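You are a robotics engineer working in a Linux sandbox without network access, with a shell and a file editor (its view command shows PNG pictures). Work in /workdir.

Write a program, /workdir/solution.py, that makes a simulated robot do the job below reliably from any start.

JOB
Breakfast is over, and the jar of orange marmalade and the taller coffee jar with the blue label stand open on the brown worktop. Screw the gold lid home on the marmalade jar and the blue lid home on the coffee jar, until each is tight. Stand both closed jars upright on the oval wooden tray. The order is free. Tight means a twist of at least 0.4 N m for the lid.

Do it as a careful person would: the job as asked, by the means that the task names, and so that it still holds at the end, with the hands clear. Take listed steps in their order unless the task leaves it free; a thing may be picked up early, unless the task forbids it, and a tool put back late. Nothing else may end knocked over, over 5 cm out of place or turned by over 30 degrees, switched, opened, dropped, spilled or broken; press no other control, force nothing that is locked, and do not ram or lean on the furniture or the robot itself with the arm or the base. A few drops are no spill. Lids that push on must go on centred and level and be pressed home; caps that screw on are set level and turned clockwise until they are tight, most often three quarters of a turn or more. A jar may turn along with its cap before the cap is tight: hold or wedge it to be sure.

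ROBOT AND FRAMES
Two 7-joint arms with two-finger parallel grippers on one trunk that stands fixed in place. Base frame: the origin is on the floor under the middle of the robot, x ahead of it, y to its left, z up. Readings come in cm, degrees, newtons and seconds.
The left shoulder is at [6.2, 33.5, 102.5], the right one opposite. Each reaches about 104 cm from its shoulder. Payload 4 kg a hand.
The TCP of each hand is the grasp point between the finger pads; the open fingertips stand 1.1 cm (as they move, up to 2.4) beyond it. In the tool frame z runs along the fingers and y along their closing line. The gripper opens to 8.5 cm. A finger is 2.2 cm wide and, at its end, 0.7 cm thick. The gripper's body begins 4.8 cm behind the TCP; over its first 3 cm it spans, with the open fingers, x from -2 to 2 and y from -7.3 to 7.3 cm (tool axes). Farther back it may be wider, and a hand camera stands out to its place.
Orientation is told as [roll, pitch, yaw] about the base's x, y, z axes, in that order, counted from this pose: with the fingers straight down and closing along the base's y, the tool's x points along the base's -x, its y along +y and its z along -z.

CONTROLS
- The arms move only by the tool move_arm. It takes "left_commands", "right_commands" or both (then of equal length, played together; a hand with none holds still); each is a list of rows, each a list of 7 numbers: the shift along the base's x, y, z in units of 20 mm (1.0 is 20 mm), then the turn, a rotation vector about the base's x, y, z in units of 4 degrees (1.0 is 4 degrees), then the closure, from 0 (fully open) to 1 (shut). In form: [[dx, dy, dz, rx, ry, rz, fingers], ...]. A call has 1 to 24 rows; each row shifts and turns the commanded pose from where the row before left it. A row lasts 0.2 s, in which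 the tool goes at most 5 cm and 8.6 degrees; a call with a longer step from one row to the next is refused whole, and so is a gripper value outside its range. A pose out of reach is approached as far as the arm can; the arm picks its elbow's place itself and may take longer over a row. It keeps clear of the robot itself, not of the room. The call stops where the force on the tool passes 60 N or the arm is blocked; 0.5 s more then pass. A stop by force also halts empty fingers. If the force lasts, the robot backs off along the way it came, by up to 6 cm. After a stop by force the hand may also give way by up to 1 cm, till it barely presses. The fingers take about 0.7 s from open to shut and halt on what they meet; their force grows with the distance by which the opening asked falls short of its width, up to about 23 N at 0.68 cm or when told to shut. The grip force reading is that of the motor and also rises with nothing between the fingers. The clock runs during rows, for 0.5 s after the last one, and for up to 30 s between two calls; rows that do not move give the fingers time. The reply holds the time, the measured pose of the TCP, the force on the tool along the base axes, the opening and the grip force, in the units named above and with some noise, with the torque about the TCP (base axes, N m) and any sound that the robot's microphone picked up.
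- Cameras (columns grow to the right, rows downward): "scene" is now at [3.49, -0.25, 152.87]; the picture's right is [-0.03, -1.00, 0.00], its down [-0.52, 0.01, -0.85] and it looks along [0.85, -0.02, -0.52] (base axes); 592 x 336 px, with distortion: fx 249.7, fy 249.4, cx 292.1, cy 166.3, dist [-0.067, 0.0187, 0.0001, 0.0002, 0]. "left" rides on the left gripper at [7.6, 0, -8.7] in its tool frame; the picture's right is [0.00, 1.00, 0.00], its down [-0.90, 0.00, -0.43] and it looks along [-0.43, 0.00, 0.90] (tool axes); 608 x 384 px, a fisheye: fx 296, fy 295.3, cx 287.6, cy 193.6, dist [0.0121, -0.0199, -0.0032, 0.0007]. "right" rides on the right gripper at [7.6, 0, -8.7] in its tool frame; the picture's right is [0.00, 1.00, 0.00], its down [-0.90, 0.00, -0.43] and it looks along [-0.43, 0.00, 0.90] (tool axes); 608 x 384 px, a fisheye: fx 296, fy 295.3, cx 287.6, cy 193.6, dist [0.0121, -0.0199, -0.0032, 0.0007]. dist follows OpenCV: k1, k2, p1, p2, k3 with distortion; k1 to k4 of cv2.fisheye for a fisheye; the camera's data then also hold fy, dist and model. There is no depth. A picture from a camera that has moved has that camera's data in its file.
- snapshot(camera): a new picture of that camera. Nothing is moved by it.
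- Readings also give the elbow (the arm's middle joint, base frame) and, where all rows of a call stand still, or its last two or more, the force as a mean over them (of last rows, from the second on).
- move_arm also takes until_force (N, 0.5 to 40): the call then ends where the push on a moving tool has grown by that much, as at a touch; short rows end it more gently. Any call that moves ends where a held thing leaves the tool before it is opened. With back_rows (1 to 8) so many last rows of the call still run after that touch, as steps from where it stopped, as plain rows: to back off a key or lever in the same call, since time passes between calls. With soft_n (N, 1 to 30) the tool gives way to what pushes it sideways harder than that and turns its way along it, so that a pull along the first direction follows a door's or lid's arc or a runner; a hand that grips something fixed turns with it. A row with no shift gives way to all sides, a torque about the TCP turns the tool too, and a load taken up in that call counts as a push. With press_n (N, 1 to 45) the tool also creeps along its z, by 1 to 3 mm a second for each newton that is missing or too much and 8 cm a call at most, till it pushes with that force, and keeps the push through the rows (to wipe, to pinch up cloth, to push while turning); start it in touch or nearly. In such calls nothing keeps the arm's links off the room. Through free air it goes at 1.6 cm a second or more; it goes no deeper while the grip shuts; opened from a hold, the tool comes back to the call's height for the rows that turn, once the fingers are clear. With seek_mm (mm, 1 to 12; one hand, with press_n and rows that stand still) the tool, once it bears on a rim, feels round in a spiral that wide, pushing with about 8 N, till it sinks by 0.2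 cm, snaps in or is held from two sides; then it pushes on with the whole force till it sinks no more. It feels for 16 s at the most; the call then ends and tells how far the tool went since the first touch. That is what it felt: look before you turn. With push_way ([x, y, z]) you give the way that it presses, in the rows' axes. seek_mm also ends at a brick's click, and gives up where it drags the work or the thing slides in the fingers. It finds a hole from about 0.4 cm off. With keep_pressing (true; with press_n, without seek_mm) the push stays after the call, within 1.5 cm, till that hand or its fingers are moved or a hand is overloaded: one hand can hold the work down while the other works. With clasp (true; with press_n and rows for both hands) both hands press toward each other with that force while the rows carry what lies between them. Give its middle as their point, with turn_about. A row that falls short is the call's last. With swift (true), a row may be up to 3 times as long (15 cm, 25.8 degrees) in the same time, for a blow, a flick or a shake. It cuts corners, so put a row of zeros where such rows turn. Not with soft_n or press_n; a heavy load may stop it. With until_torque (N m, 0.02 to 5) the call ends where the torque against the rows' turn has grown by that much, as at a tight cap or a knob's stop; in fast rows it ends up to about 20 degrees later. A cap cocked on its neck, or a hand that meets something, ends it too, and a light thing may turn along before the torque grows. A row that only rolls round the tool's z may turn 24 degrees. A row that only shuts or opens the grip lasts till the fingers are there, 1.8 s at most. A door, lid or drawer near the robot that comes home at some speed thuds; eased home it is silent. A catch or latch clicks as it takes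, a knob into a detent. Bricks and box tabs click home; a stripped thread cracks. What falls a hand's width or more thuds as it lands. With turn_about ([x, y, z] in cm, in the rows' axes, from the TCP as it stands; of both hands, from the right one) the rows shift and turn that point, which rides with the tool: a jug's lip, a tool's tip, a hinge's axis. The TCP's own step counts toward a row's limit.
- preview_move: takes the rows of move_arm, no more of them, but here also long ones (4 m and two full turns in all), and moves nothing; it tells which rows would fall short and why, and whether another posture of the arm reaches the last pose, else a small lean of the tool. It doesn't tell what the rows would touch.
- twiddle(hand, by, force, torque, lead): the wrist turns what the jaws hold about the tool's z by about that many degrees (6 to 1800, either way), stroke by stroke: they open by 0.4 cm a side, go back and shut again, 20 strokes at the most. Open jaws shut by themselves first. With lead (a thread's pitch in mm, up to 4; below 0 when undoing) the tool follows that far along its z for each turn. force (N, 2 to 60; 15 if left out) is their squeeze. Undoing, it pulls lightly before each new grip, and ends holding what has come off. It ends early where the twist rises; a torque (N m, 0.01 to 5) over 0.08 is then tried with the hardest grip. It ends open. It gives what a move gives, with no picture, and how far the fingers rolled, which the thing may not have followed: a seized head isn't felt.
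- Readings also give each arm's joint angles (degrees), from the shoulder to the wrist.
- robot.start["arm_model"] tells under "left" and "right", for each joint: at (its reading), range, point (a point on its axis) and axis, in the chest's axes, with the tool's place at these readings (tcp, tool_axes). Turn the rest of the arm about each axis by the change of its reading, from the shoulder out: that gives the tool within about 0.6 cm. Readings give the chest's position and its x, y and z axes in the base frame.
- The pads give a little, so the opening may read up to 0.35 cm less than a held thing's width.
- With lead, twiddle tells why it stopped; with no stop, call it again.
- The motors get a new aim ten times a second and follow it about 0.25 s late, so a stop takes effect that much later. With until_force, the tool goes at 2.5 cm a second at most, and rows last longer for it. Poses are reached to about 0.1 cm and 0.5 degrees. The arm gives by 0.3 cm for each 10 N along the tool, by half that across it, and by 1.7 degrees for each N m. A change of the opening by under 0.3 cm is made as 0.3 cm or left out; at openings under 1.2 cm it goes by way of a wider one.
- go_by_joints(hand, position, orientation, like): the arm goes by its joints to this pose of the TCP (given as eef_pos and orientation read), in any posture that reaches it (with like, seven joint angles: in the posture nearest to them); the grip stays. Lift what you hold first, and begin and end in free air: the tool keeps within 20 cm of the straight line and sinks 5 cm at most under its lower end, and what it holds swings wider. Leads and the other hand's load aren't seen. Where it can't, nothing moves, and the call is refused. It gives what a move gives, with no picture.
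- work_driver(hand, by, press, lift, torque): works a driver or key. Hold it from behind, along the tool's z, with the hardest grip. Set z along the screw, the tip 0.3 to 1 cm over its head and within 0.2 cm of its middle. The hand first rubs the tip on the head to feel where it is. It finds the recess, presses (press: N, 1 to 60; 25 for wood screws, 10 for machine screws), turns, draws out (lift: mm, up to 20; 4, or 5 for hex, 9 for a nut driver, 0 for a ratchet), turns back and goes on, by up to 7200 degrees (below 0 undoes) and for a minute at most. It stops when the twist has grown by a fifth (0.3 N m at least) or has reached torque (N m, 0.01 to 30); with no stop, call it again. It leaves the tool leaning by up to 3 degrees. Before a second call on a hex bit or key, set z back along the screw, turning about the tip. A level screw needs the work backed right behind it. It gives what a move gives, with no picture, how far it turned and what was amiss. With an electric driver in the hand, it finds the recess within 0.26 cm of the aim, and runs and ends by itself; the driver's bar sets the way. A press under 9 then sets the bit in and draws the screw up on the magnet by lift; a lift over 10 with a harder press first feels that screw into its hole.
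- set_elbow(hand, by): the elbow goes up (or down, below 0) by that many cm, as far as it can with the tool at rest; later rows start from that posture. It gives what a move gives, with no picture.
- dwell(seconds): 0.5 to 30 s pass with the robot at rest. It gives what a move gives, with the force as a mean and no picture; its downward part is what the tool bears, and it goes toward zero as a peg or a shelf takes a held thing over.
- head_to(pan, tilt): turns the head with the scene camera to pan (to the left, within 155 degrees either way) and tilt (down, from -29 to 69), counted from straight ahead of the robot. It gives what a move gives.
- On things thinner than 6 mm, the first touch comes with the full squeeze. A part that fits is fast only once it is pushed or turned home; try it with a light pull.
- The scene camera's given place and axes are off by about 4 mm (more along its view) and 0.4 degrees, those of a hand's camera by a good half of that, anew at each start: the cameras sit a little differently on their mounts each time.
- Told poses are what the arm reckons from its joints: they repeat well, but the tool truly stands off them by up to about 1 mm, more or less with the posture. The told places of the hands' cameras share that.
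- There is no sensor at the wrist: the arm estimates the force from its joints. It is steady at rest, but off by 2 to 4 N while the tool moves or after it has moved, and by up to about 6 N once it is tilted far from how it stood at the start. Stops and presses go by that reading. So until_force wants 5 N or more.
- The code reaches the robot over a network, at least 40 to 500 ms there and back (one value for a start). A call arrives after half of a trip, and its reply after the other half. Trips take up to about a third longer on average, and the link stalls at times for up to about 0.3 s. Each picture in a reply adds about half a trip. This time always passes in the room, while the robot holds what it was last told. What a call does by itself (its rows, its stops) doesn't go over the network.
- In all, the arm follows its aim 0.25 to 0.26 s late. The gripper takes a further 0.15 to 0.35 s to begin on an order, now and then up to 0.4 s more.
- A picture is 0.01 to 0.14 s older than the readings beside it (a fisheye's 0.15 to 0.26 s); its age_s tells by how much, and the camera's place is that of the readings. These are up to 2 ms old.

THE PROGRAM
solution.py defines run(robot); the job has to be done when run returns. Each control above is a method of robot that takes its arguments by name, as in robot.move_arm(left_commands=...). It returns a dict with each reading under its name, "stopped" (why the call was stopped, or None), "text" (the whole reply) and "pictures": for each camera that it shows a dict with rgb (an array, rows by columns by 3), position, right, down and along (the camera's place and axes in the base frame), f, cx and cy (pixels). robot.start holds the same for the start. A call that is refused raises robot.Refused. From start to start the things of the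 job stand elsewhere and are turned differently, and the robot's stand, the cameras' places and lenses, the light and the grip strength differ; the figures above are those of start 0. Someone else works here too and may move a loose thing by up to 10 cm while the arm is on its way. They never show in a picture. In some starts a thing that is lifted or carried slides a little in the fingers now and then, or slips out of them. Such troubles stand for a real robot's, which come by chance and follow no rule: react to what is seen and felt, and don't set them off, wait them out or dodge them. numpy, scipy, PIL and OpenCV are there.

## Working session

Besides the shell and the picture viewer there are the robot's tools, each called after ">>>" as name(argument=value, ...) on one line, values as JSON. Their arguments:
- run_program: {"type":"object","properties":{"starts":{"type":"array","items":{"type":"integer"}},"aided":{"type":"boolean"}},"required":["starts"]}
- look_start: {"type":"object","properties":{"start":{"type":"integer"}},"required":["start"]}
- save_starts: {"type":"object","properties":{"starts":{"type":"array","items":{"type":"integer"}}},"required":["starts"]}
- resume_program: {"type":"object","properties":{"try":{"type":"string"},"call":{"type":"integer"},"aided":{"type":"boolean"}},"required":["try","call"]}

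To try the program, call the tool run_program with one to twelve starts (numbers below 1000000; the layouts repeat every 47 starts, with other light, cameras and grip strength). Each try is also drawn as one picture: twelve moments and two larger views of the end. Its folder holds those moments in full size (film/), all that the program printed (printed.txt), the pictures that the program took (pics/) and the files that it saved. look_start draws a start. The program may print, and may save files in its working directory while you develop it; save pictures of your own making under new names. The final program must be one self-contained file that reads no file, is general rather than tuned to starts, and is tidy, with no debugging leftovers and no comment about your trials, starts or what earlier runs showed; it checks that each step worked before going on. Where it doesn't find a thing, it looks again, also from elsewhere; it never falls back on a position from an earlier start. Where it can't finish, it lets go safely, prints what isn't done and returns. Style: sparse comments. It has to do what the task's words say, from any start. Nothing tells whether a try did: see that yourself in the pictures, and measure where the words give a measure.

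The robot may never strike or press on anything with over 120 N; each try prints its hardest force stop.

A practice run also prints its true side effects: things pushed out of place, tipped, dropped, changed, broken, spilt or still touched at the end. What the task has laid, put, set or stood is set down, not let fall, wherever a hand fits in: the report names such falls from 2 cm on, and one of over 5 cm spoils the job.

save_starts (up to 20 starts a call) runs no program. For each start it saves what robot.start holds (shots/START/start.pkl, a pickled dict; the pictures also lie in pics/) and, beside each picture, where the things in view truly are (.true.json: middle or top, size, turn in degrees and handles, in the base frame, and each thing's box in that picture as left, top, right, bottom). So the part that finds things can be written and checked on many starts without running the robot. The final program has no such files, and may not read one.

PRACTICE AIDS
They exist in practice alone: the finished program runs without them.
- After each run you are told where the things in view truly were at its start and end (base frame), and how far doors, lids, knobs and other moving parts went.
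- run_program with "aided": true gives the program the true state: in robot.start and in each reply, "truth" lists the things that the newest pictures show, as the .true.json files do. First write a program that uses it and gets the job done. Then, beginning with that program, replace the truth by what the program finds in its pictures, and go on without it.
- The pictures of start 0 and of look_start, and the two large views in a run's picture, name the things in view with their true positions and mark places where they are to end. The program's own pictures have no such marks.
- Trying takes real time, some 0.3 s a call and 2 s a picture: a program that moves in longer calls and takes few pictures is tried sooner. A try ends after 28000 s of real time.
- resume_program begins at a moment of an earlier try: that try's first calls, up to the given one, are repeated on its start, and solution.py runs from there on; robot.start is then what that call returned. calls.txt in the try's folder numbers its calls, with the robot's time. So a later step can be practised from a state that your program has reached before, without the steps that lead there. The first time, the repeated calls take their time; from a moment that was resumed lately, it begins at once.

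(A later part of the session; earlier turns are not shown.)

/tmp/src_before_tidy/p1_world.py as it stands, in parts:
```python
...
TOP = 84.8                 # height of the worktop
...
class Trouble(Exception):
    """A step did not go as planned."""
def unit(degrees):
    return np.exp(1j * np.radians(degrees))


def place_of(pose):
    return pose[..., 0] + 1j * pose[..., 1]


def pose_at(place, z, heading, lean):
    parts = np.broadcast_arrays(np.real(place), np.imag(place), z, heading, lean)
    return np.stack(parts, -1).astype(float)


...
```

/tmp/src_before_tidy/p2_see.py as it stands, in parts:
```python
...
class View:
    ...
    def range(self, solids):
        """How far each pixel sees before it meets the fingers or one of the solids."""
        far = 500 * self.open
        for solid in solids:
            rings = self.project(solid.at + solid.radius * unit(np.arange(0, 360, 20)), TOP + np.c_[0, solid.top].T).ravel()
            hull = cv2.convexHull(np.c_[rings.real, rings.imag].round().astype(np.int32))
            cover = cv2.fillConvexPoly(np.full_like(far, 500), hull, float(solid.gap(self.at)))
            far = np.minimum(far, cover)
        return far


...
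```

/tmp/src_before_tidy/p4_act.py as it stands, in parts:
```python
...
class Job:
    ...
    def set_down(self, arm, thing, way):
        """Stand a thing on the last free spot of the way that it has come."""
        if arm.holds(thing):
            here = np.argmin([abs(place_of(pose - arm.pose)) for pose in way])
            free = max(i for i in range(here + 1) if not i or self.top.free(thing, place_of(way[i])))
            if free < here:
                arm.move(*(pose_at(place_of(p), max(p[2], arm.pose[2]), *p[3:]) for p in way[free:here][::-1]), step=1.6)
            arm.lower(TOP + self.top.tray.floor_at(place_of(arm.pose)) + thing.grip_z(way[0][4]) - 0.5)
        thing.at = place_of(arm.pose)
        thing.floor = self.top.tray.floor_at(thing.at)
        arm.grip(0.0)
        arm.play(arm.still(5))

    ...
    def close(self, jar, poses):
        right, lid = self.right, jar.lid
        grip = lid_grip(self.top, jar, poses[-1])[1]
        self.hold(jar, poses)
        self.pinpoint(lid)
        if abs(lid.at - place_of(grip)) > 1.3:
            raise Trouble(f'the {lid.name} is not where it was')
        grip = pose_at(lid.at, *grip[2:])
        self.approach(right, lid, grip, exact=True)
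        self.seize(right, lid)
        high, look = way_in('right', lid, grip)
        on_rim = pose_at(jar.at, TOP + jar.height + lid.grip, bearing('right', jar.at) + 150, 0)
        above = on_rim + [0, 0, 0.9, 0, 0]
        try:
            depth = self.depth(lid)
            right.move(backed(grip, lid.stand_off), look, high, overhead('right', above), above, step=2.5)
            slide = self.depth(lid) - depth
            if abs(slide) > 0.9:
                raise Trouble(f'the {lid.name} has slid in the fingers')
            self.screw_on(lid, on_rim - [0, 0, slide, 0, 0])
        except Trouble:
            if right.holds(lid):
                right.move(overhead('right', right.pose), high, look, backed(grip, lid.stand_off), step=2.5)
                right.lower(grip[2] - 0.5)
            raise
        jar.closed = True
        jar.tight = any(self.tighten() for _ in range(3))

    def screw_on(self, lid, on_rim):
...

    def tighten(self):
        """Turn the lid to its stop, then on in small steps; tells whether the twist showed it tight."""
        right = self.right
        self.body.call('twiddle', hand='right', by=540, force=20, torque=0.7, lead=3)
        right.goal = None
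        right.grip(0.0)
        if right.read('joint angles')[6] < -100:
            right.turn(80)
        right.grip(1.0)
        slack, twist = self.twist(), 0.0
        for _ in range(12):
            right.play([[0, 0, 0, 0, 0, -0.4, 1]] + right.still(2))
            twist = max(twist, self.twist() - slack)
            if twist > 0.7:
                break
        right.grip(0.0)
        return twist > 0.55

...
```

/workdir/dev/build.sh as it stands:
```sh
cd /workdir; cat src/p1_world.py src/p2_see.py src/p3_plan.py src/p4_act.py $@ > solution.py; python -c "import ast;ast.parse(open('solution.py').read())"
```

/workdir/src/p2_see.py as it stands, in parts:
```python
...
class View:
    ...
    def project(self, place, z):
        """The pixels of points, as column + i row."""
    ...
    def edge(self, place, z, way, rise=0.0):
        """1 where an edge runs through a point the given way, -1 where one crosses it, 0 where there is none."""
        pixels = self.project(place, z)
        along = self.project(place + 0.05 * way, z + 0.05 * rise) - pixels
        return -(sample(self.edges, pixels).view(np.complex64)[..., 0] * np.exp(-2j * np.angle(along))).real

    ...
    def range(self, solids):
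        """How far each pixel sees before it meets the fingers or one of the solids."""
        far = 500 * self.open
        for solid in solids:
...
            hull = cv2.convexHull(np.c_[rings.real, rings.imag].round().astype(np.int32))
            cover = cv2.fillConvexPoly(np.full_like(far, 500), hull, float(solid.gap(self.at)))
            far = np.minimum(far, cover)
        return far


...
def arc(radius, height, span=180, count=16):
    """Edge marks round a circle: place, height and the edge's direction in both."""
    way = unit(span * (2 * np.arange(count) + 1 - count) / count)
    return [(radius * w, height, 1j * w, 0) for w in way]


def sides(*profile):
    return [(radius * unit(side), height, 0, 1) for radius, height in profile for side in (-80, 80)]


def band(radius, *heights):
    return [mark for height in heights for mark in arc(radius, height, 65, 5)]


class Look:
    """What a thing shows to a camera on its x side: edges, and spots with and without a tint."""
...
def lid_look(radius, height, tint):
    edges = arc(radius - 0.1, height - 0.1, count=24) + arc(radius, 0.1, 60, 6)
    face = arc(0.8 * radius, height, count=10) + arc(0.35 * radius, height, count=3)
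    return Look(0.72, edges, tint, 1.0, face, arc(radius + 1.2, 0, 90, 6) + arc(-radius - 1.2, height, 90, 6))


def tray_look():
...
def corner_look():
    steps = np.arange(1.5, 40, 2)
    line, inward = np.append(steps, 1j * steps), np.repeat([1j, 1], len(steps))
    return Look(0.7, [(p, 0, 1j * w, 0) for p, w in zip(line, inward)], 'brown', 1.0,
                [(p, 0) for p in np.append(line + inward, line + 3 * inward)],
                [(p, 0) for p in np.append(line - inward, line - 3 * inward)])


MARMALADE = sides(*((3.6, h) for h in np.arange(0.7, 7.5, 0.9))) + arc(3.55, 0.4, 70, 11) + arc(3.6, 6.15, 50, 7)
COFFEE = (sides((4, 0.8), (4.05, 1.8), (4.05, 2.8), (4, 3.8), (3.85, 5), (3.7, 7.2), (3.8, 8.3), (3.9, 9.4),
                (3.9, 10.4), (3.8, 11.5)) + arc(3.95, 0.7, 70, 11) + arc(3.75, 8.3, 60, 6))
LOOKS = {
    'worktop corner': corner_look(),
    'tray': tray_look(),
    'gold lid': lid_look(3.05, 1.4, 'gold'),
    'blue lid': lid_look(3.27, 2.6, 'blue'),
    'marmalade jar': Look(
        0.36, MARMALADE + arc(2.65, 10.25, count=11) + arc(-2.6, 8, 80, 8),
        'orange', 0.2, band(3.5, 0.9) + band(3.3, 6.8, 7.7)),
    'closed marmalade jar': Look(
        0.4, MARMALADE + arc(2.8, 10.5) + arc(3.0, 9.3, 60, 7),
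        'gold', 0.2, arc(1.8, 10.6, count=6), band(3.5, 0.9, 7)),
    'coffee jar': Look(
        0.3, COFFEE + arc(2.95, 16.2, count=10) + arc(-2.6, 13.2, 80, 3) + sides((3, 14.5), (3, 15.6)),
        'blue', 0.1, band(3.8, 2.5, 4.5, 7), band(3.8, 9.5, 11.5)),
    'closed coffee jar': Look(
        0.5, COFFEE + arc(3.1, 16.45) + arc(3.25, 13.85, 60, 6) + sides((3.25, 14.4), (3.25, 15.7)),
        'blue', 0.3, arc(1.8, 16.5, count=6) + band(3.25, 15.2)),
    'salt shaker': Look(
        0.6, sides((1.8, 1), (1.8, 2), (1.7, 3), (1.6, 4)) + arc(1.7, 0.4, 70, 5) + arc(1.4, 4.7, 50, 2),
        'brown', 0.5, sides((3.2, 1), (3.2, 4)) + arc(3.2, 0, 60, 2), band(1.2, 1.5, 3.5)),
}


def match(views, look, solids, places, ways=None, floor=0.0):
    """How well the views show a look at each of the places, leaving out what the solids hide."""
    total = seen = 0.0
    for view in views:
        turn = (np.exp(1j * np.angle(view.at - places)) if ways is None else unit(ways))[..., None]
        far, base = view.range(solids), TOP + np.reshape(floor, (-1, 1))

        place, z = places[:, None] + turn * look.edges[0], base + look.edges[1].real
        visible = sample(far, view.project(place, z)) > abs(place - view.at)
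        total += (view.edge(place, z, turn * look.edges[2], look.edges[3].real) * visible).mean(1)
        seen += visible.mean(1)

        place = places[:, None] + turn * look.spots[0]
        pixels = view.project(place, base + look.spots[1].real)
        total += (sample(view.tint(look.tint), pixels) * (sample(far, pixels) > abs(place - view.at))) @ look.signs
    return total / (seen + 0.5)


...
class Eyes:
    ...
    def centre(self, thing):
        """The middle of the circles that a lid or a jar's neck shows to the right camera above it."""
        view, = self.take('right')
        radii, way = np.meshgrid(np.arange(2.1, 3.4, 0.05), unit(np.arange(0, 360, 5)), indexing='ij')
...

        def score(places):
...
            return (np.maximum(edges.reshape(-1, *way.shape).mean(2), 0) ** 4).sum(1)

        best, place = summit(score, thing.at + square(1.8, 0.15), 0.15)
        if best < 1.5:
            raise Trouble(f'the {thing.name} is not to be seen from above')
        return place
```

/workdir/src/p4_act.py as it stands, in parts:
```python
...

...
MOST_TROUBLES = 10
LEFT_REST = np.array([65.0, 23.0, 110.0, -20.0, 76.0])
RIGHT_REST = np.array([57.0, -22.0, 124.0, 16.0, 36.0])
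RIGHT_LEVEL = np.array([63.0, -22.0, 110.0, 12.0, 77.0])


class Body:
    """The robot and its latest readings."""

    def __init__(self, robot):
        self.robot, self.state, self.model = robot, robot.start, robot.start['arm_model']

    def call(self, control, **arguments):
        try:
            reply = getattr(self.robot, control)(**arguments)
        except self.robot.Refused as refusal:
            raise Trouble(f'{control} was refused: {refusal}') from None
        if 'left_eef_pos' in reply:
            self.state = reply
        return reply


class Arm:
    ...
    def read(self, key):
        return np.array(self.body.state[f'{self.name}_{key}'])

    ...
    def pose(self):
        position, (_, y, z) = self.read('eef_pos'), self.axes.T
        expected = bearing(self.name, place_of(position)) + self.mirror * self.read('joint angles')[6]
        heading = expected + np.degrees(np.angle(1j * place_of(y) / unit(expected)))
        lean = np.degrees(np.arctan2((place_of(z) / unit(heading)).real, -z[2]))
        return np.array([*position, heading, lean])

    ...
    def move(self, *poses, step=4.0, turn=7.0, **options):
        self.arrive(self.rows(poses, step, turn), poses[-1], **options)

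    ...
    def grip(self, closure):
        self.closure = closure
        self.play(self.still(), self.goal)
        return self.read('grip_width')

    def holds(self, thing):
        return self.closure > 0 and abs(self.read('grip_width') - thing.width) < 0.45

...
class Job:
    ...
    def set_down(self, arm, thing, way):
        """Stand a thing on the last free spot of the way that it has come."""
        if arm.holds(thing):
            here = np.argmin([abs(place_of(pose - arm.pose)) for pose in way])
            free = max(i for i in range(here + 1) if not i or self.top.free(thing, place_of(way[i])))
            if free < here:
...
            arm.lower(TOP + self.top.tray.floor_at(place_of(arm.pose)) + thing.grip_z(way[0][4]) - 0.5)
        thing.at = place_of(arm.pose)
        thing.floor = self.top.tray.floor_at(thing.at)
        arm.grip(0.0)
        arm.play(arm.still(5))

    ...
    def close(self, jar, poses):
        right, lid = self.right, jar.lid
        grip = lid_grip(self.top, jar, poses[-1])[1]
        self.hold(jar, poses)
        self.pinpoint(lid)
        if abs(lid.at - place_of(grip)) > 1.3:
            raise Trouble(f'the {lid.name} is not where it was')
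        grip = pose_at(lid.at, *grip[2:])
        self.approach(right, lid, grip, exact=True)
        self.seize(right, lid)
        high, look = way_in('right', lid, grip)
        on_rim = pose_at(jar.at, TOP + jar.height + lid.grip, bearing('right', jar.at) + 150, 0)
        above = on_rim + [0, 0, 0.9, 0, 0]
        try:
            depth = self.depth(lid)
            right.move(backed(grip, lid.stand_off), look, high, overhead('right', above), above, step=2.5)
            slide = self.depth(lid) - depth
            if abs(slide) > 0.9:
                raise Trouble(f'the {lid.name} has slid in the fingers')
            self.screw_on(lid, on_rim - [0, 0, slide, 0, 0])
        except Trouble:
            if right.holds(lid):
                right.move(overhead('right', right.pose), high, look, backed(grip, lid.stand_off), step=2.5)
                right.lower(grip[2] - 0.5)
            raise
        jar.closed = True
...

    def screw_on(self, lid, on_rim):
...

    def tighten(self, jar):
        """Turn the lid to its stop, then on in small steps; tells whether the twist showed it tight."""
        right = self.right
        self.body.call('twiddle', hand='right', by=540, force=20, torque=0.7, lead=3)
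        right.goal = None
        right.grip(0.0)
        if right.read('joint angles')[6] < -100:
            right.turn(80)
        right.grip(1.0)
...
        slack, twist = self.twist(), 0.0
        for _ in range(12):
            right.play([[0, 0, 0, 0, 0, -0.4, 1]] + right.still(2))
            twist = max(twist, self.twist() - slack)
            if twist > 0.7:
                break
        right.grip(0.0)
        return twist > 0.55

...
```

View /workdir/runs/033_start48/film.png

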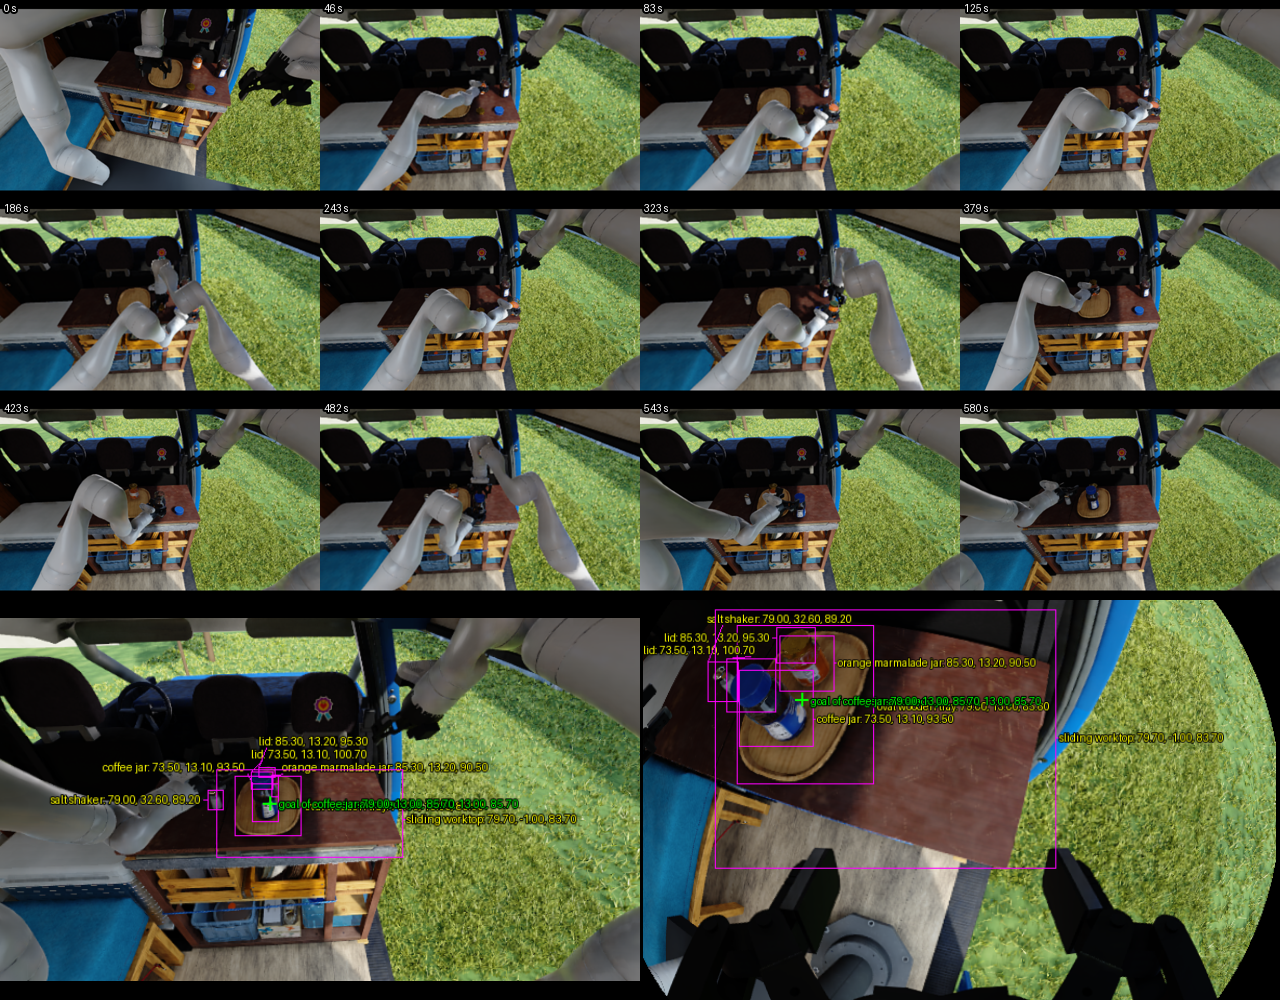

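```bash
cd /workdir && python - <<'EOF'
import re
def sub(path, old, new):
    s = open(path).read()
    assert s.count(old) == 1, (path, old, s.count(old))
    open(path, 'w').write(s.replace(old, new))

p = 'src/p2_see.py'
sub(p, """            rings = self.project(solid.at + solid.radius * unit(np.arange(0, 360, 20)), TOP + np.c_[0, solid.top].T).ravel()
""", """            circle = solid.at + solid.radius * unit(np.arange(0, 360, 20))
            rings = np.append(self.project(circle, TOP), self.project(circle, TOP + solid.top))
""")
a = open(p).read()
start, end = a.index("MARMALADE = sides("), a.index("def match(")
new = '''MARMALADE = sides(*((3.6, h) for h in np.arange(0.7, 7.5, 0.9))) + arc(3.55, 0.4, 70, 11) + arc(3.6, 6.15, 50, 7)
COFFEE = (sides((4, 0.8), (4.05, 1.8), (4.05, 2.8), (4, 3.8), (3.85, 5), (3.7, 7.2), (3.8, 8.3), (3.9, 9.4),
                (3.9, 10.4), (3.8, 11.5)) + arc(3.95, 0.7, 70, 11) + arc(3.75, 8.3, 60, 6))
LOOKS = {
    'worktop corner': corner_look(),
    'tray': tray_look(),
    'gold lid': lid_look(3.05, 1.4, 'gold'),
    'blue lid': lid_look(3.27, 2.6, 'blue'),
    'marmalade jar': Look(
        0.36, MARMALADE + arc(2.65, 10.25, count=11) + arc(-2.6, 8, 80, 8),
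        'orange', 0.2, band(3.5, 0.9) + band(3.3, 6.8, 7.7)),
    'closed marmalade jar': Look(
        0.4, MARMALADE + arc(2.8, 10.5) + arc(3.0, 9.3, 60, 7),
        'gold', 0.2, arc(1.8, 10.6, count=6), band(3.5, 0.9, 7)),
    'coffee jar': Look(
        0.3, COFFEE + arc(2.95, 16.2, count=10) + arc(-2.6, 13.2, 80, 3) + sides((3, 14.5), (3, 15.6)),
        'blue', 0.1, band(3.8, 2.5, 4.5, 7), band(3.8, 9.5, 11.5)),
    'closed coffee jar': Look(
        0.5, COFFEE + arc(3.1, 16.45) + arc(3.25, 13.85, 60, 6) + sides((3.25, 14.4), (3.25, 15.7)),
        'blue', 0.3, arc(1.8, 16.5, count=6) + band(3.25, 15.2)),
    'salt shaker': Look(
        0.6, sides((1.8, 1), (1.8, 2), (1.7, 3), (1.6, 4)) + arc(1.7, 0.4, 70, 5) + arc(1.4, 4.7, 50, 2),
        'brown', 0.5, sides((3.2, 1), (3.2, 4)) + arc(3.2, 0, 60, 2), band(1.2, 1.5, 3.5)),
}


'''
open(p, 'w').write(a[:start] + new + a[end:])
sub(p, """        def score(places):
            edges = view.edge(places[:, None] + (radii * way).ravel(), TOP + thing.floor + thing.ring, 1j * way.ravel())
""", """        z = TOP + thing.floor + thing.ring

        def score(places):
            edges = view.edge(places[:, None] + (radii * way).ravel(), z, 1j * way.ravel())
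""")
sub(p, """indexing='ij')

        z = TOP""", """indexing='ij')
        z = TOP""")

p = 'src/p4_act.py'
consts = """TUCK = 22.0
MOST_TROUBLES = 10
LEFT_REST = np.array([65.0, 23.0, 110.0, -20.0, 76.0])
RIGHT_REST = np.array([57.0, -22.0, 124.0, 16.0, 36.0])
RIGHT_LEVEL = np.array([63.0, -22.0, 110.0, 12.0, 77.0])


"""
sub(p, consts, "")
sub(p, """acting

class Body:""", """acting

""" + consts.replace("TUCK = 22.0", "TUCK = 22.0                # turn of the upper arm that keeps the elbow in") + "class Body:")
sub(p, """                arm.move(*(pose_at(place_of(p), max(p[2], arm.pose[2]), *p[3:]) for p in way[free:here][::-1]), step=1.6)
""", """                back = [pose_at(place_of(p), max(p[2], arm.pose[2]), *p[3:]) for p in way[free:here]]
                arm.move(*back[::-1], step=1.6)
""")
sub(p, """        jar.tight = any(self.tighten() for _ in range(3))
""", """        jar.tight = any(self.tighten(jar) for _ in range(3))
""")
sub(p, """    def tighten(self):""", """    def tighten(self, jar):""")
sub(p, """        right.grip(1.0)
        slack, twist""", """        right.grip(1.0)
        if not right.holds(jar.lid):
            jar.closed = False
            raise Trouble(f'the {jar.lid.name} is not on its jar')
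        slack, twist""")
EOF
awk 'length>116 {print FILENAME":"FNR": "length}' src/*.py; diff -r /tmp/src_before_tidy src; cat dev/hooks.py
```

```text
diff -r /tmp/src_before_tidy/p2_see.py src/p2_see.py
63c63,64
<             rings = self.project(solid.at + solid.radius * unit(np.arange(0, 360, 20)), TOP + np.c_[0, solid.top].T).ravel()
---
>             circle = solid.at + solid.radius * unit(np.arange(0, 360, 20))
>             rings = np.append(self.project(circle, TOP), self.project(circle, TOP + solid.top))
128,137c129,143
<     'marmalade jar': Look(0.36, MARMALADE + arc(2.65, 10.25, count=11) + arc(-2.6, 8, 80, 8),
<                           'orange', 0.2, band(3.5, 0.9) + band(3.3, 6.8, 7.7)),
<     'closed marmalade jar': Look(0.4, MARMALADE + arc(2.8, 10.5) + arc(3.0, 9.3, 60, 7),
<                                  'gold', 0.2, arc(1.8, 10.6, count=6), band(3.5, 0.9, 7)),
<     'coffee jar': Look(0.3, COFFEE + arc(2.95, 16.2, count=10) + arc(-2.6, 13.2, 80, 3) + sides((3, 14.5), (3, 15.6)),
<                        'blue', 0.1, band(3.8, 2.5, 4.5, 7), band(3.8, 9.5, 11.5)),
<     'closed coffee jar': Look(0.5, COFFEE + arc(3.1, 16.45) + arc(3.25, 13.85, 60, 6) + sides((3.25, 14.4), (3.25, 15.7)),
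<                               'blue', 0.3, arc(1.8, 16.5, count=6) + band(3.25, 15.2)),
<     'salt shaker': Look(0.6, sides((1.8, 1), (1.8, 2), (1.7, 3), (1.6, 4)) + arc(1.7, 0.4, 70, 5) + arc(1.4, 4.7, 50, 2),
<                         'brown', 0.5, sides((3.2, 1), (3.2, 4)) + arc(3.2, 0, 60, 2), band(1.2, 1.5, 3.5)),
---
>     'marmalade jar': Look(
>         0.36, MARMALADE + arc(2.65, 10.25, count=11) + arc(-2.6, 8, 80, 8),
>         'orange', 0.2, band(3.5, 0.9) + band(3.3, 6.8, 7.7)),
>     'closed marmalade jar': Look(
>         0.4, MARMALADE + arc(2.8, 10.5) + arc(3.0, 9.3, 60, 7),
>         'gold', 0.2, arc(1.8, 10.6, count=6), band(3.5, 0.9, 7)),
>     'coffee jar': Look(
>         0.3, COFFEE + arc(2.95, 16.2, count=10) + arc(-2.6, 13.2, 80, 3) + sides((3, 14.5), (3, 15.6)),
>         'blue', 0.1, band(3.8, 2.5, 4.5, 7), band(3.8, 9.5, 11.5)),
>     'closed coffee jar': Look(
>         0.5, COFFEE + arc(3.1, 16.45) + arc(3.25, 13.85, 60, 6) + sides((3.25, 14.4), (3.25, 15.7)),
>         'blue', 0.3, arc(1.8, 16.5, count=6) + band(3.25, 15.2)),
>     'salt shaker': Look(
>         0.6, sides((1.8, 1), (1.8, 2), (1.7, 3), (1.6, 4)) + arc(1.7, 0.4, 70, 5) + arc(1.4, 4.7, 50, 2),
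>         'brown', 0.5, sides((3.2, 1), (3.2, 4)) + arc(3.2, 0, 60, 2), band(1.2, 1.5, 3.5)),
267a274
>         z = TOP + thing.floor + thing.ring
270c277
<             edges = view.edge(places[:, None] + (radii * way).ravel(), TOP + thing.floor + thing.ring, 1j * way.ravel())
---
>             edges = view.edge(places[:, None] + (radii * way).ravel(), z, 1j * way.ravel())
diff -r /tmp/src_before_tidy/p4_act.py src/p4_act.py
4a5,11
> TUCK = 22.0                # turn of the upper arm that keeps the elbow in
> MOST_TROUBLES = 10
> LEFT_REST = np.array([65.0, 23.0, 110.0, -20.0, 76.0])
> RIGHT_REST = np.array([57.0, -22.0, 124.0, 16.0, 36.0])
> RIGHT_LEVEL = np.array([63.0, -22.0, 110.0, 12.0, 77.0])
> 
> 
145,151d151
< TUCK = 22.0
< MOST_TROUBLES = 10
< LEFT_REST = np.array([65.0, 23.0, 110.0, -20.0, 76.0])
< RIGHT_REST = np.array([57.0, -22.0, 124.0, 16.0, 36.0])
< RIGHT_LEVEL = np.array([63.0, -22.0, 110.0, 12.0, 77.0])
< 
< 
229c229,230
<                 arm.move(*(pose_at(place_of(p), max(p[2], arm.pose[2]), *p[3:]) for p in way[free:here][::-1]), step=1.6)
---
>                 back = [pose_at(place_of(p), max(p[2], arm.pose[2]), *p[3:]) for p in way[free:here]]
>                 arm.move(*back[::-1], step=1.6)
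294c295
<         jar.tight = any(self.tighten() for _ in range(3))
---
>         jar.tight = any(self.tighten(jar) for _ in range(3))
328c329
<     def tighten(self):
---
>     def tighten(self, jar):
336a338,340
>         if not right.holds(jar.lid):
>             jar.closed = False
>             raise Trouble(f'the {jar.lid.name} is not on its jar')

# ---- dev fault injection
H={'plan':0,'watch':0,'seat':0}
_rng=np.random.default_rng(3)
_ps2=plan_step
def plan_step(top):
    H['plan']+=1
    if H['plan'] in (1,6):
        t=_ps2(top)[1]
        for _ in range(200):
            p=t.at+_rng.uniform(5,10)*unit(_rng.uniform(0,360))
            if top.margin(p)>t.radius+1 and min(o.gap(p) for o in top.others(t))>t.radius+1.5:
                print('HOOK belief',t.name,t.at,'->',p); t.at=p; break
    return _ps2(top)
_w=Eyes.watch
def _w2(s,held=None):
    if isinstance(held,Jar) and not H['watch']:
        H['watch']=1; o=[j for j in s.top.open_jars if j is not held][0].lid; o.at=held.at; print('HOOK lid at destination'); raise Trouble('fake move')
    return _w(s,held)
Eyes.watch=_w2
_seat=Job.seat
def _seat2(s,lid,on_rim):
    H['seat']+=1
    if H['seat']==1: print('HOOK seat fails'); raise Trouble('fake seat')
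    _seat(s,lid,on_rim)
    if H['seat'] in (2,4): print('HOOK thread fails'); H['travel']=lid.travel; lid.travel+=1
    if H['seat'] in (3,5): pass
def _seat3(s,lid,on_rim):
    if 'travel' in H: lid.travel=H.pop('travel')
    _seat2(s,lid,on_rim)
Job.seat=_seat3
```

```bash
cd /workdir && bash dev/build.sh dev/log.py dev/log2.py && wc -l solution.py
```

```text
1203 solution.py
```

>>> run_program(starts=[94,97,98,100,101,102,103,106,109,110,111,112], aided=true)

```text
start 94: the program ran to its end; ended at 622 s after 330 calls; force stops 0; side effects: none; picture: runs/034_start94/film.png
truly, at the start (base frame, cm): orange marmalade jar middle [86.3, -18.7, 89.9], turned -4.0 degrees; oval wooden tray middle [84.0, 8.0, 85.6], turned -90.0 degrees; coffee jar middle [93.9, -32.3, 92.9], turned 58.0 degrees; lid middle [72.0, -24.0, 86.1], turned -90.0 degrees
truly, at the end (base frame, cm): orange marmalade jar middle [90.3, 8.2, 90.5], turned 27.0 degrees; oval wooden tray middle [84.0, 8.0, 85.6], turned -90.0 degrees; coffee jar middle [78.1, 8.8, 93.5], turned 86.0 degrees; lid middle [78.1, 8.8, 100.7], turned -110.0 degrees; salt shaker middle [84.0, 30.0, 89.2], turned -90.0 degrees; lid middle [90.3, 8.2, 95.3], turned 152.0 degrees; sliding worktop middle [84.7, -6.1, 83.7], slid to 0.0 (shut 0.0, open 30.5)
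truly, parts that move: sliding worktop slides from 0 (shut) to 305 (open) mm: 0 at the start, 0 to 0.1 on the way, 0 at the end; passenger headrest slides from 0 (shut) to 60 (open) mm: -0 at the start, -0 to -0 on the way, -0 at the end; plate drawer slides from 0 (shut) to 300 (open) mm: 0 at the start, 0 to 0 on the way, 0 at the end; narrow seat headrest slides from 0 (shut) to 60 (open) mm: -0 at the start, -0 to -0 on the way, -0 at the end
187 Setback: the tray has moved.
231 Setback: the marmalade jar has moved.
330 The gold lid is tight; the marmalade jar stands on the tray.
330 The blue lid is tight; the coffee jar stands on the tray.

start 97: the program ran to its end; ended at 408 s after 220 calls; force stops 0; side effects: none; picture: runs/034_start97/film.png
truly, at the start (base frame, cm): orange marmalade jar middle [82.3, -9.1, 89.9], turned -28.0 degrees; oval wooden tray middle [73.8, 13.1, 85.6], turned -90.0 degrees; coffee jar middle [67.6, -9.9, 92.9], turned -114.0 degrees; lid middle [57.0, -19.0, 86.1], turned -90.0 degrees; lid middle [58.0, -6.0, 85.5], turned -90.0 degrees
truly, at the end (base frame, cm): orange marmalade jar middle [79.8, 13.4, 90.5], turned 43.0 degrees; oval wooden tray middle [73.8, 13.1, 85.6], turned -90.0 degrees; coffee jar middle [68.9, 10.3, 93.5], turned -96.0 degrees; lid middle [68.9, 10.3, 100.7], turned -95.0 degrees; lid middle [79.8, 13.4, 95.3], turned 63.0 degrees; salt shaker middle [69.0, 41.1, 89.2], turned -90.0 degrees; narrow seat headrest middle [99.8, 28.3, 109.1], slid to -0.0 (shut 0.0, open 6.0); sliding worktop middle [69.7, -1.1, 83.7], slid to 0.0 (shut 0.0, open 30.5); rosette sticker middle [93.9, -9.4, 112.0], turned -90.0 degrees
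truly, parts that move: narrow seat headrest slides from 0 (shut) to 60 (open) mm: -0 at the start, -0 to -0 on the way, -0 at the end; sliding worktop slides from 0 (shut) to 305 (open) mm: 0 at the start, 0 to 0 on the way, 0 at the end; passenger headrest slides from 0 (shut) to 60 (open) mm: -0 at the start, -0 to -0 on the way, -0 at the end; plate drawer slides from 0 (shut) to 300 (open) mm: 0 at the start, 0 to 0 on the way, 0 at the end
220 The gold lid is tight; the marmalade jar stands on the tray.
220 The blue lid is tight; the coffee jar stands on the tray.

start 98: the program ran to its end; ended at 412 s after 223 calls; force stops 0; side effects: none; picture: runs/034_start98/film.png
truly, at the start (base frame, cm): orange marmalade jar middle [96.0, -19.3, 89.9], turned 65.0 degrees; oval wooden tray middle [74.3, 11.0, 85.6], turned -91.0 degrees; coffee jar middle [83.3, -27.1, 92.9], turned 147.0 degrees
truly, at the end (base frame, cm): orange marmalade jar middle [91.4, 13.0, 90.5], turned 121.0 degrees; oval wooden tray middle [83.6, 13.0, 85.6], turned -92.0 degrees; coffee jar middle [78.1, 13.3, 93.5], turned 180.0 degrees; lid middle [78.1, 13.3, 100.7], turned -131.0 degrees; salt shaker middle [64.4, 46.0, 89.2], turned -90.0 degrees; lid middle [91.4, 13.0, 95.3], turned 96.0 degrees; sliding worktop middle [79.7, -1.1, 83.7], slid to 0.0 (shut 0.0, open 30.5)
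truly, parts that move: sliding worktop slides from 0 (shut) to 305 (open) mm: 0 at the start, 0 to 0 on the way, 0 at the end; passenger headrest slides from 0 (shut) to 60 (open) mm: -0 at the start, -0 to -0 on the way, -0 at the end; plate drawer slides from 0 (shut) to 300 (open) mm: 0 at the start, 0 to 0 on the way, 0 at the end; narrow seat headrest slides from 0 (shut) to 60 (open) mm: -0 at the start, -0 to -0 on the way, -0 at the end; cutlery drawer slides from 0 (shut) to 300 (open) mm: 0 at the start, 0 to 0 on the way, 0 at the end
223 The gold lid is tight; the marmalade jar stands on the tray.
223 The blue lid is tight; the coffee jar stands on the tray.

start 100: the program ran to its end; ended at 392 s after 230 calls; force stops 0; side effects: none; picture: runs/034_start100/film.png
truly, at the start (base frame, cm): orange marmalade jar middle [83.9, -12.3, 89.9], turned -111.0 degrees; oval wooden tray middle [76.8, 18.2, 85.6], turned -80.0 degrees; coffee jar middle [72.6, -11.9, 92.9], turned -97.0 degrees; lid middle [62.0, -19.0, 86.1], turned -90.0 degrees; lid middle [63.0, -6.0, 85.5], turned -90.0 degrees; sliding worktop middle [74.7, -1.0, 83.7], slid to -0.0 (shut 0.0, open 30.5)
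truly, at the end (base frame, cm): orange marmalade jar middle [83.5, 20.2, 90.5], turned -116.0 degrees; oval wooden tray middle [76.8, 18.2, 85.6], turned -80.0 degrees; coffee jar middle [71.5, 17.1, 93.5], turned -89.0 degrees; lid middle [71.5, 17.1, 100.7], turned 164.0 degrees; lid middle [83.5, 20.2, 95.3], turned 163.0 degrees; sliding worktop middle [74.7, -1.1, 83.7], slid to 0.01 (shut 0.0, open 30.5); narrow seat headrest middle [104.8, 28.3, 109.1], slid to -0.0 (shut 0.0, open 6.0); salt shaker middle [91.8, 46.0, 89.2], turned -90.0 degrees
truly, parts that move: sliding worktop slides from 0 (shut) to 305 (open) mm: -0 at the start, -0 to 0.1 on the way, 0.1 at the end; narrow seat headrest slides from 0 (shut) to 60 (open) mm: -0 at the start, -0 to -0 on the way, -0 at the end; passenger headrest slides from 0 (shut) to 60 (open) mm: -0 at the start, -0 to -0 on the way, -0 at the end; plate drawer slides from 0 (shut) to 300 (open) mm: 0 at the start, 0 to 0 on the way, 0 at the end
230 The gold lid is tight; the marmalade jar stands on the tray.
230 The blue lid is tight; the coffee jar stands on the tray.

start 101: the program ran to its end; ended at 362 s after 221 calls; force stops 0; side effects: none; picture: runs/034_start101/film.png
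truly, at the start (base frame, cm): orange marmalade jar middle [92.3, -11.3, 89.9], turned 139.0 degrees; oval wooden tray middle [78.0, 12.5, 85.6], turned -90.0 degrees; coffee jar middle [85.7, -26.3, 92.9], turned -158.0 degrees; lid middle [67.0, -24.0, 86.1], turned -90.0 degrees; lid middle [68.0, -11.0, 85.5], turned -90.0 degrees
truly, at the end (base frame, cm): orange marmalade jar middle [84.1, 12.8, 90.5], turned 151.0 degrees; oval wooden tray middle [78.0, 12.5, 85.6], turned -90.0 degrees; coffee jar middle [71.7, 12.9, 93.5], turned -153.0 degrees; lid middle [71.7, 12.9, 100.7], turned -144.0 degrees; lid middle [84.1, 12.8, 95.4], turned -101.0 degrees; salt shaker middle [84.9, 41.0, 89.2], turned -90.0 degrees; sliding worktop middle [79.7, -6.1, 83.7], slid to 0.0 (shut 0.0, open 30.5); narrow seat headrest middle [109.8, 23.3, 109.1], slid to -0.0 (shut 0.0, open 6.0)
truly, parts that move: sliding worktop slides from 0 (shut) to 305 (open) mm: 0 at the start, 0 to 0 on the way, 0 at the end; narrow seat headrest slides from 0 (shut) to 60 (open) mm: -0 at the start, -0 to -0 on the way, -0 at the end; passenger headrest slides from 0 (shut) to 60 (open) mm: -0 at the start, -0 to -0 on the way, -0 at the end; plate drawer slides from 0 (shut) to 300 (open) mm: 0 at the start, 0 to 0 on the way, 0 at the end
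221 The gold lid is tight; the marmalade jar stands on the tray.
221 The blue lid is tight; the coffee jar stands on the tray.

start 102: the program ran to its end; ended at 425 s after 219 calls; force stops 0; side effects: none; picture: runs/034_start102/film.png
truly, at the start (base frame, cm): orange marmalade jar middle [79.0, -11.5, 89.9], turned 92.0 degrees; oval wooden tray middle [79.9, 15.7, 85.6], turned 76.0 degrees; coffee jar middle [94.9, -24.5, 92.9], turned -30.0 degrees; lid middle [68.0, -6.0, 85.5], turned -90.0 degrees; lid middle [67.0, -19.0, 86.1], turned -90.0 degrees
truly, at the end (base frame, cm): orange marmalade jar middle [82.8, 14.4, 90.5], turned 112.0 degrees; oval wooden tray middle [79.9, 15.7, 85.6], turned 76.0 degrees; coffee jar middle [72.3, 14.4, 93.5], turned -2.0 degrees; lid middle [72.3, 14.4, 100.7], turned -133.0 degrees; lid middle [82.8, 14.4, 95.3], turned 167.0 degrees; sliding worktop middle [79.7, -1.1, 83.7], slid to 0.0 (shut 0.0, open 30.5); salt shaker middle [95.9, 46.0, 89.2], turned -90.0 degrees
truly, parts that move: sliding worktop slides from 0 (shut) to 305 (open) mm: 0 at the start, 0 to 0 on the way, 0 at the end; passenger headrest slides from 0 (shut) to 60 (open) mm: -0 at the start, -0 to -0 on the way, -0 at the end; plate drawer slides from 0 (shut) to 300 (open) mm: 0 at the start, 0 to 0 on the way, 0 at the end; narrow seat headrest slides from 0 (shut) to 60 (open) mm: -0 at the start, -0 to -0 on the way, -0 at the end
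219 The gold lid is tight; the marmalade jar stands on the tray.
219 The blue lid is tight; the coffee jar stands on the tray.

start 103: the program ran to its end; ended at 521 s after 322 calls; force stops 0; side effects: none; picture: runs/034_start103/film.png
truly, at the start (base frame, cm): orange marmalade jar middle [82.7, -7.4, 89.9], turned 163.0 degrees; oval wooden tray middle [92.3, 14.1, 85.6], turned -81.0 degrees; coffee jar middle [92.9, -23.0, 92.9], turned 157.0 degrees; lid middle [72.0, -19.0, 86.1], turned -90.0 degrees; lid middle [73.0, -6.0, 85.5], turned -90.0 degrees
truly, at the end (base frame, cm): orange marmalade jar middle [93.6, 12.5, 90.5], turned -179.0 degrees; oval wooden tray middle [92.3, 14.1, 85.6], turned -81.0 degrees; coffee jar middle [84.6, 16.9, 93.5], turned -163.0 degrees; lid middle [84.6, 16.9, 100.7], turned 0.0 degrees; lid middle [93.6, 12.5, 95.3], turned 124.0 degrees; sliding worktop middle [84.7, -1.1, 83.7], slid to 0.01 (shut 0.0, open 30.5); salt shaker middle [95.5, 46.0, 89.2], turned -90.0 degrees
truly, parts that move: sliding worktop slides from 0 (shut) to 305 (open) mm: 0 at the start, 0 to 0.1 on the way, 0.1 at the end; passenger headrest slides from 0 (shut) to 60 (open) mm: -0 at the start, -0 to -0 on the way, -0 at the end; plate drawer slides from 0 (shut) to 300 (open) mm: 0 at the start, 0 to 0 on the way, 0 at the end; narrow seat headrest slides from 0 (shut) to 60 (open) mm: -0 at the start, -0 to -0 on the way, -0 at the end
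322 The gold lid is tight; the marmalade jar stands on the tray.
322 The blue lid is tight; the coffee jar stands on the tray.

start 106: the program ran to its end; ended at 466 s after 247 calls; force stops 0; side effects: none; picture: runs/034_start106/film.png
truly, at the start (base frame, cm): orange marmalade jar middle [95.1, -16.7, 89.9], turned 99.0 degrees; oval wooden tray middle [88.4, 7.1, 85.6], turned -175.0 degrees; coffee jar middle [83.9, -24.4, 92.9], turned 82.0 degrees; lid middle [68.0, -11.0, 85.5], turned -90.0 degrees
truly, at the end (base frame, cm): orange marmalade jar middle [89.0, -1.6, 90.5], turned 128.0 degrees; oval wooden tray middle [88.4, 7.1, 85.6], turned -175.0 degrees; coffee jar middle [85.9, 13.7, 93.5], turned 121.0 degrees; lid middle [85.9, 13.7, 100.7], turned 116.0 degrees; salt shaker middle [63.0, 41.0, 89.2], turned -90.0 degrees; lid middle [89.0, -1.6, 95.3], turned 156.0 degrees; sliding worktop middle [79.7, -6.1, 83.7], slid to 0.0 (shut 0.0, open 30.5); narrow seat headrest middle [109.8, 23.3, 109.1], slid to -0.0 (shut 0.0, open 6.0)
truly, parts that move: sliding worktop slides from 0 (shut) to 305 (open) mm: 0 at the start, 0 to 0 on the way, 0 at the end; narrow seat headrest slides from 0 (shut) to 60 (open) mm: -0 at the start, -0 to -0 on the way, -0 at the end; passenger headrest slides from 0 (shut) to 60 (open) mm: -0 at the start, -0 to -0 on the way, -0 at the end; plate drawer slides from 0 (shut) to 300 (open) mm: 0 at the start, 0 to 0 on the way, 0 at the end
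247 The gold lid is tight; the marmalade jar stands on the tray.
247 The blue lid is tight; the coffee jar stands on the tray.

start 109: the program ran to its end; ended at 365 s after 198 calls; force stops 0; side effects: none; picture: runs/034_start109/film.png
truly, at the start (base frame, cm): orange marmalade jar middle [82.3, -7.8, 89.9], turned 86.0 degrees; oval wooden tray middle [86.4, 15.5, 85.6], turned 178.0 degrees; coffee jar middle [88.6, -18.6, 92.9], turned 54.0 degrees; lid middle [67.0, -19.0, 86.1], turned -90.0 degrees; lid middle [68.0, -6.0, 85.5], turned -90.0 degrees
truly, at the end (base frame, cm): orange marmalade jar middle [86.9, 22.2, 90.5], turned 98.0 degrees; oval wooden tray middle [86.4, 15.5, 85.6], turned 178.0 degrees; coffee jar middle [85.5, 8.6, 93.5], turned 65.0 degrees; lid middle [86.9, 22.2, 95.3], turned 153.0 degrees; lid middle [85.5, 8.6, 100.7], turned -140.0 degrees; salt shaker middle [79.0, 51.8, 89.2], turned -90.0 degrees; sliding worktop middle [79.7, -1.1, 83.7], slid to 0.0 (shut 0.0, open 30.5)
truly, parts that move: sliding worktop slides from 0 (shut) to 305 (open) mm: 0 at the start, 0 to 0 on the way, 0 at the end; passenger headrest slides from 0 (shut) to 60 (open) mm: -0 at the start, -0 to -0 on the way, -0 at the end; plate drawer slides from 0 (shut) to 300 (open) mm: 0 at the start, 0 to 0 on the way, 0 at the end; narrow seat headrest slides from 0 (shut) to 60 (open) mm: -0 at the start, -0 to -0 on the way, -0 at the end; cutlery drawer slides from 0 (shut) to 300 (open) mm: 0 at the start, 0 to 0 on the way, 0 at the end
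198 The gold lid is tight; the marmalade jar stands on the tray.
198 The blue lid is tight; the coffee jar stands on the tray.

start 110: the program ran to its end; ended at 400 s after 233 calls; force stops 0; side effects: none; picture: runs/034_start110/film.png
truly, at the start (base frame, cm): orange marmalade jar middle [93.6, -11.6, 89.9], turned 25.0 degrees; oval wooden tray middle [79.0, 13.0, 85.6], turned -90.0 degrees; coffee jar middle [76.9, -19.0, 92.9], turned -80.0 degrees; lid middle [68.0, -6.0, 85.5], turned -90.0 degrees
truly, at the end (base frame, cm): orange marmalade jar middle [85.0, 13.2, 90.5], turned 31.0 degrees; oval wooden tray middle [79.0, 13.0, 85.6], turned -90.0 degrees; coffee jar middle [73.0, 13.2, 93.5], turned -33.0 degrees; lid middle [73.0, 13.2, 100.7], turned -106.0 degrees; lid middle [85.0, 13.2, 95.3], turned -173.0 degrees; salt shaker middle [69.9, 46.0, 89.2], turned -90.0 degrees; sliding worktop middle [79.7, -1.1, 83.7], slid to 0.0 (shut 0.0, open 30.5)
truly, parts that move: sliding worktop slides from 0 (shut) to 305 (open) mm: 0 at the start, 0 to 0 on the way, 0 at the end; passenger headrest slides from 0 (shut) to 60 (open) mm: -0 at the start, -0 to -0 on the way, -0 at the end; plate drawer slides from 0 (shut) to 300 (open) mm: 0 at the start, 0 to 0 on the way, 0 at the end; narrow seat headrest slides from 0 (shut) to 60 (open) mm: -0 at the start, -0 to -0 on the way, -0 at the end
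233 The gold lid is tight; the marmalade jar stands on the tray.
233 The blue lid is tight; the coffee jar stands on the tray.

start 111: the program ran to its end; ended at 410 s after 250 calls; force stops 0; side effects: none; picture: runs/034_start111/film.png
truly, at the start (base frame, cm): orange marmalade jar middle [80.8, -15.6, 89.9], turned -60.0 degrees; oval wooden tray middle [79.0, 8.0, 85.6], turned -90.0 degrees; coffee jar middle [95.6, -18.3, 92.9], turned -47.0 degrees; lid middle [67.0, -24.0, 86.1], turned -90.0 degrees; lid middle [68.0, -11.0, 85.5], turned -90.0 degrees
truly, at the end (base frame, cm): orange marmalade jar middle [85.3, 8.5, 90.5], turned -49.0 degrees; oval wooden tray middle [79.0, 8.0, 85.6], turned -90.0 degrees; coffee jar middle [73.1, 8.4, 93.5], turned -37.0 degrees; lid middle [73.1, 8.4, 100.7], turned -137.0 degrees; salt shaker middle [79.0, 35.8, 89.2], turned -90.0 degrees; lid middle [85.3, 8.5, 95.3], turned -29.0 degrees; sliding worktop middle [79.7, -6.1, 83.7], slid to 0.01 (shut 0.0, open 30.5); narrow seat headrest middle [109.8, 23.3, 109.1], slid to -0.0 (shut 0.0, open 6.0)
truly, parts that move: sliding worktop slides from 0 (shut) to 305 (open) mm: 0 at the start, 0 to 0.1 on the way, 0.1 at the end; narrow seat headrest slides from 0 (shut) to 60 (open) mm: -0 at the start, -0 to -0 on the way, -0 at the end; passenger headrest slides from 0 (shut) to 60 (open) mm: -0 at the start, -0 to -0 on the way, -0 at the end; plate drawer slides from 0 (shut) to 300 (open) mm: 0 at the start, 0 to 0 on the way, 0 at the end
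250 The gold lid is tight; the marmalade jar stands on the tray.
250 The blue lid is tight; the coffee jar stands on the tray.

start 112: the program ran to its end; ended at 520 s after 248 calls; force stops 0; side effects: none; picture: runs/034_start112/film.png
truly, at the start (base frame, cm): orange marmalade jar middle [90.0, -18.6, 89.9], turned -36.0 degrees; oval wooden tray middle [79.0, 13.0, 85.6], turned -90.0 degrees; coffee jar middle [76.3, -20.8, 92.9], turned 96.0 degrees; lid middle [68.0, -6.0, 85.5], turned -90.0 degrees
truly, at the end (base frame, cm): orange marmalade jar middle [85.2, 13.2, 90.5], turned -17.0 degrees; oval wooden tray middle [79.0, 13.0, 85.6], turned -90.0 degrees; coffee jar middle [73.4, 13.3, 93.5], turned 89.0 degrees; lid middle [73.4, 13.3, 100.7], turned -107.0 degrees; lid middle [85.2, 13.2, 95.3], turned 129.0 degrees; sliding worktop middle [79.7, -1.1, 83.7], slid to 0.0 (shut 0.0, open 30.5); salt shaker middle [94.7, 46.0, 89.2], turned -90.0 degrees
truly, parts that move: sliding worktop slides from 0 (shut) to 305 (open) mm: 0 at the start, 0 to 0 on the way, 0 at the end; passenger headrest slides from 0 (shut) to 60 (open) mm: -0 at the start, -0 to -0 on the way, -0 at the end; narrow seat headrest slides from 0 (shut) to 60 (open) mm: -0 at the start, -0 to -0 on the way, -0 at the end; plate drawer slides from 0 (shut) to 300 (open) mm: 0 at the start, 0 to 0 on the way, 0 at the end
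248 The gold lid is tight; the marmalade jar stands on the tray.
248 The blue lid is tight; the coffee jar stands on the tray.
```

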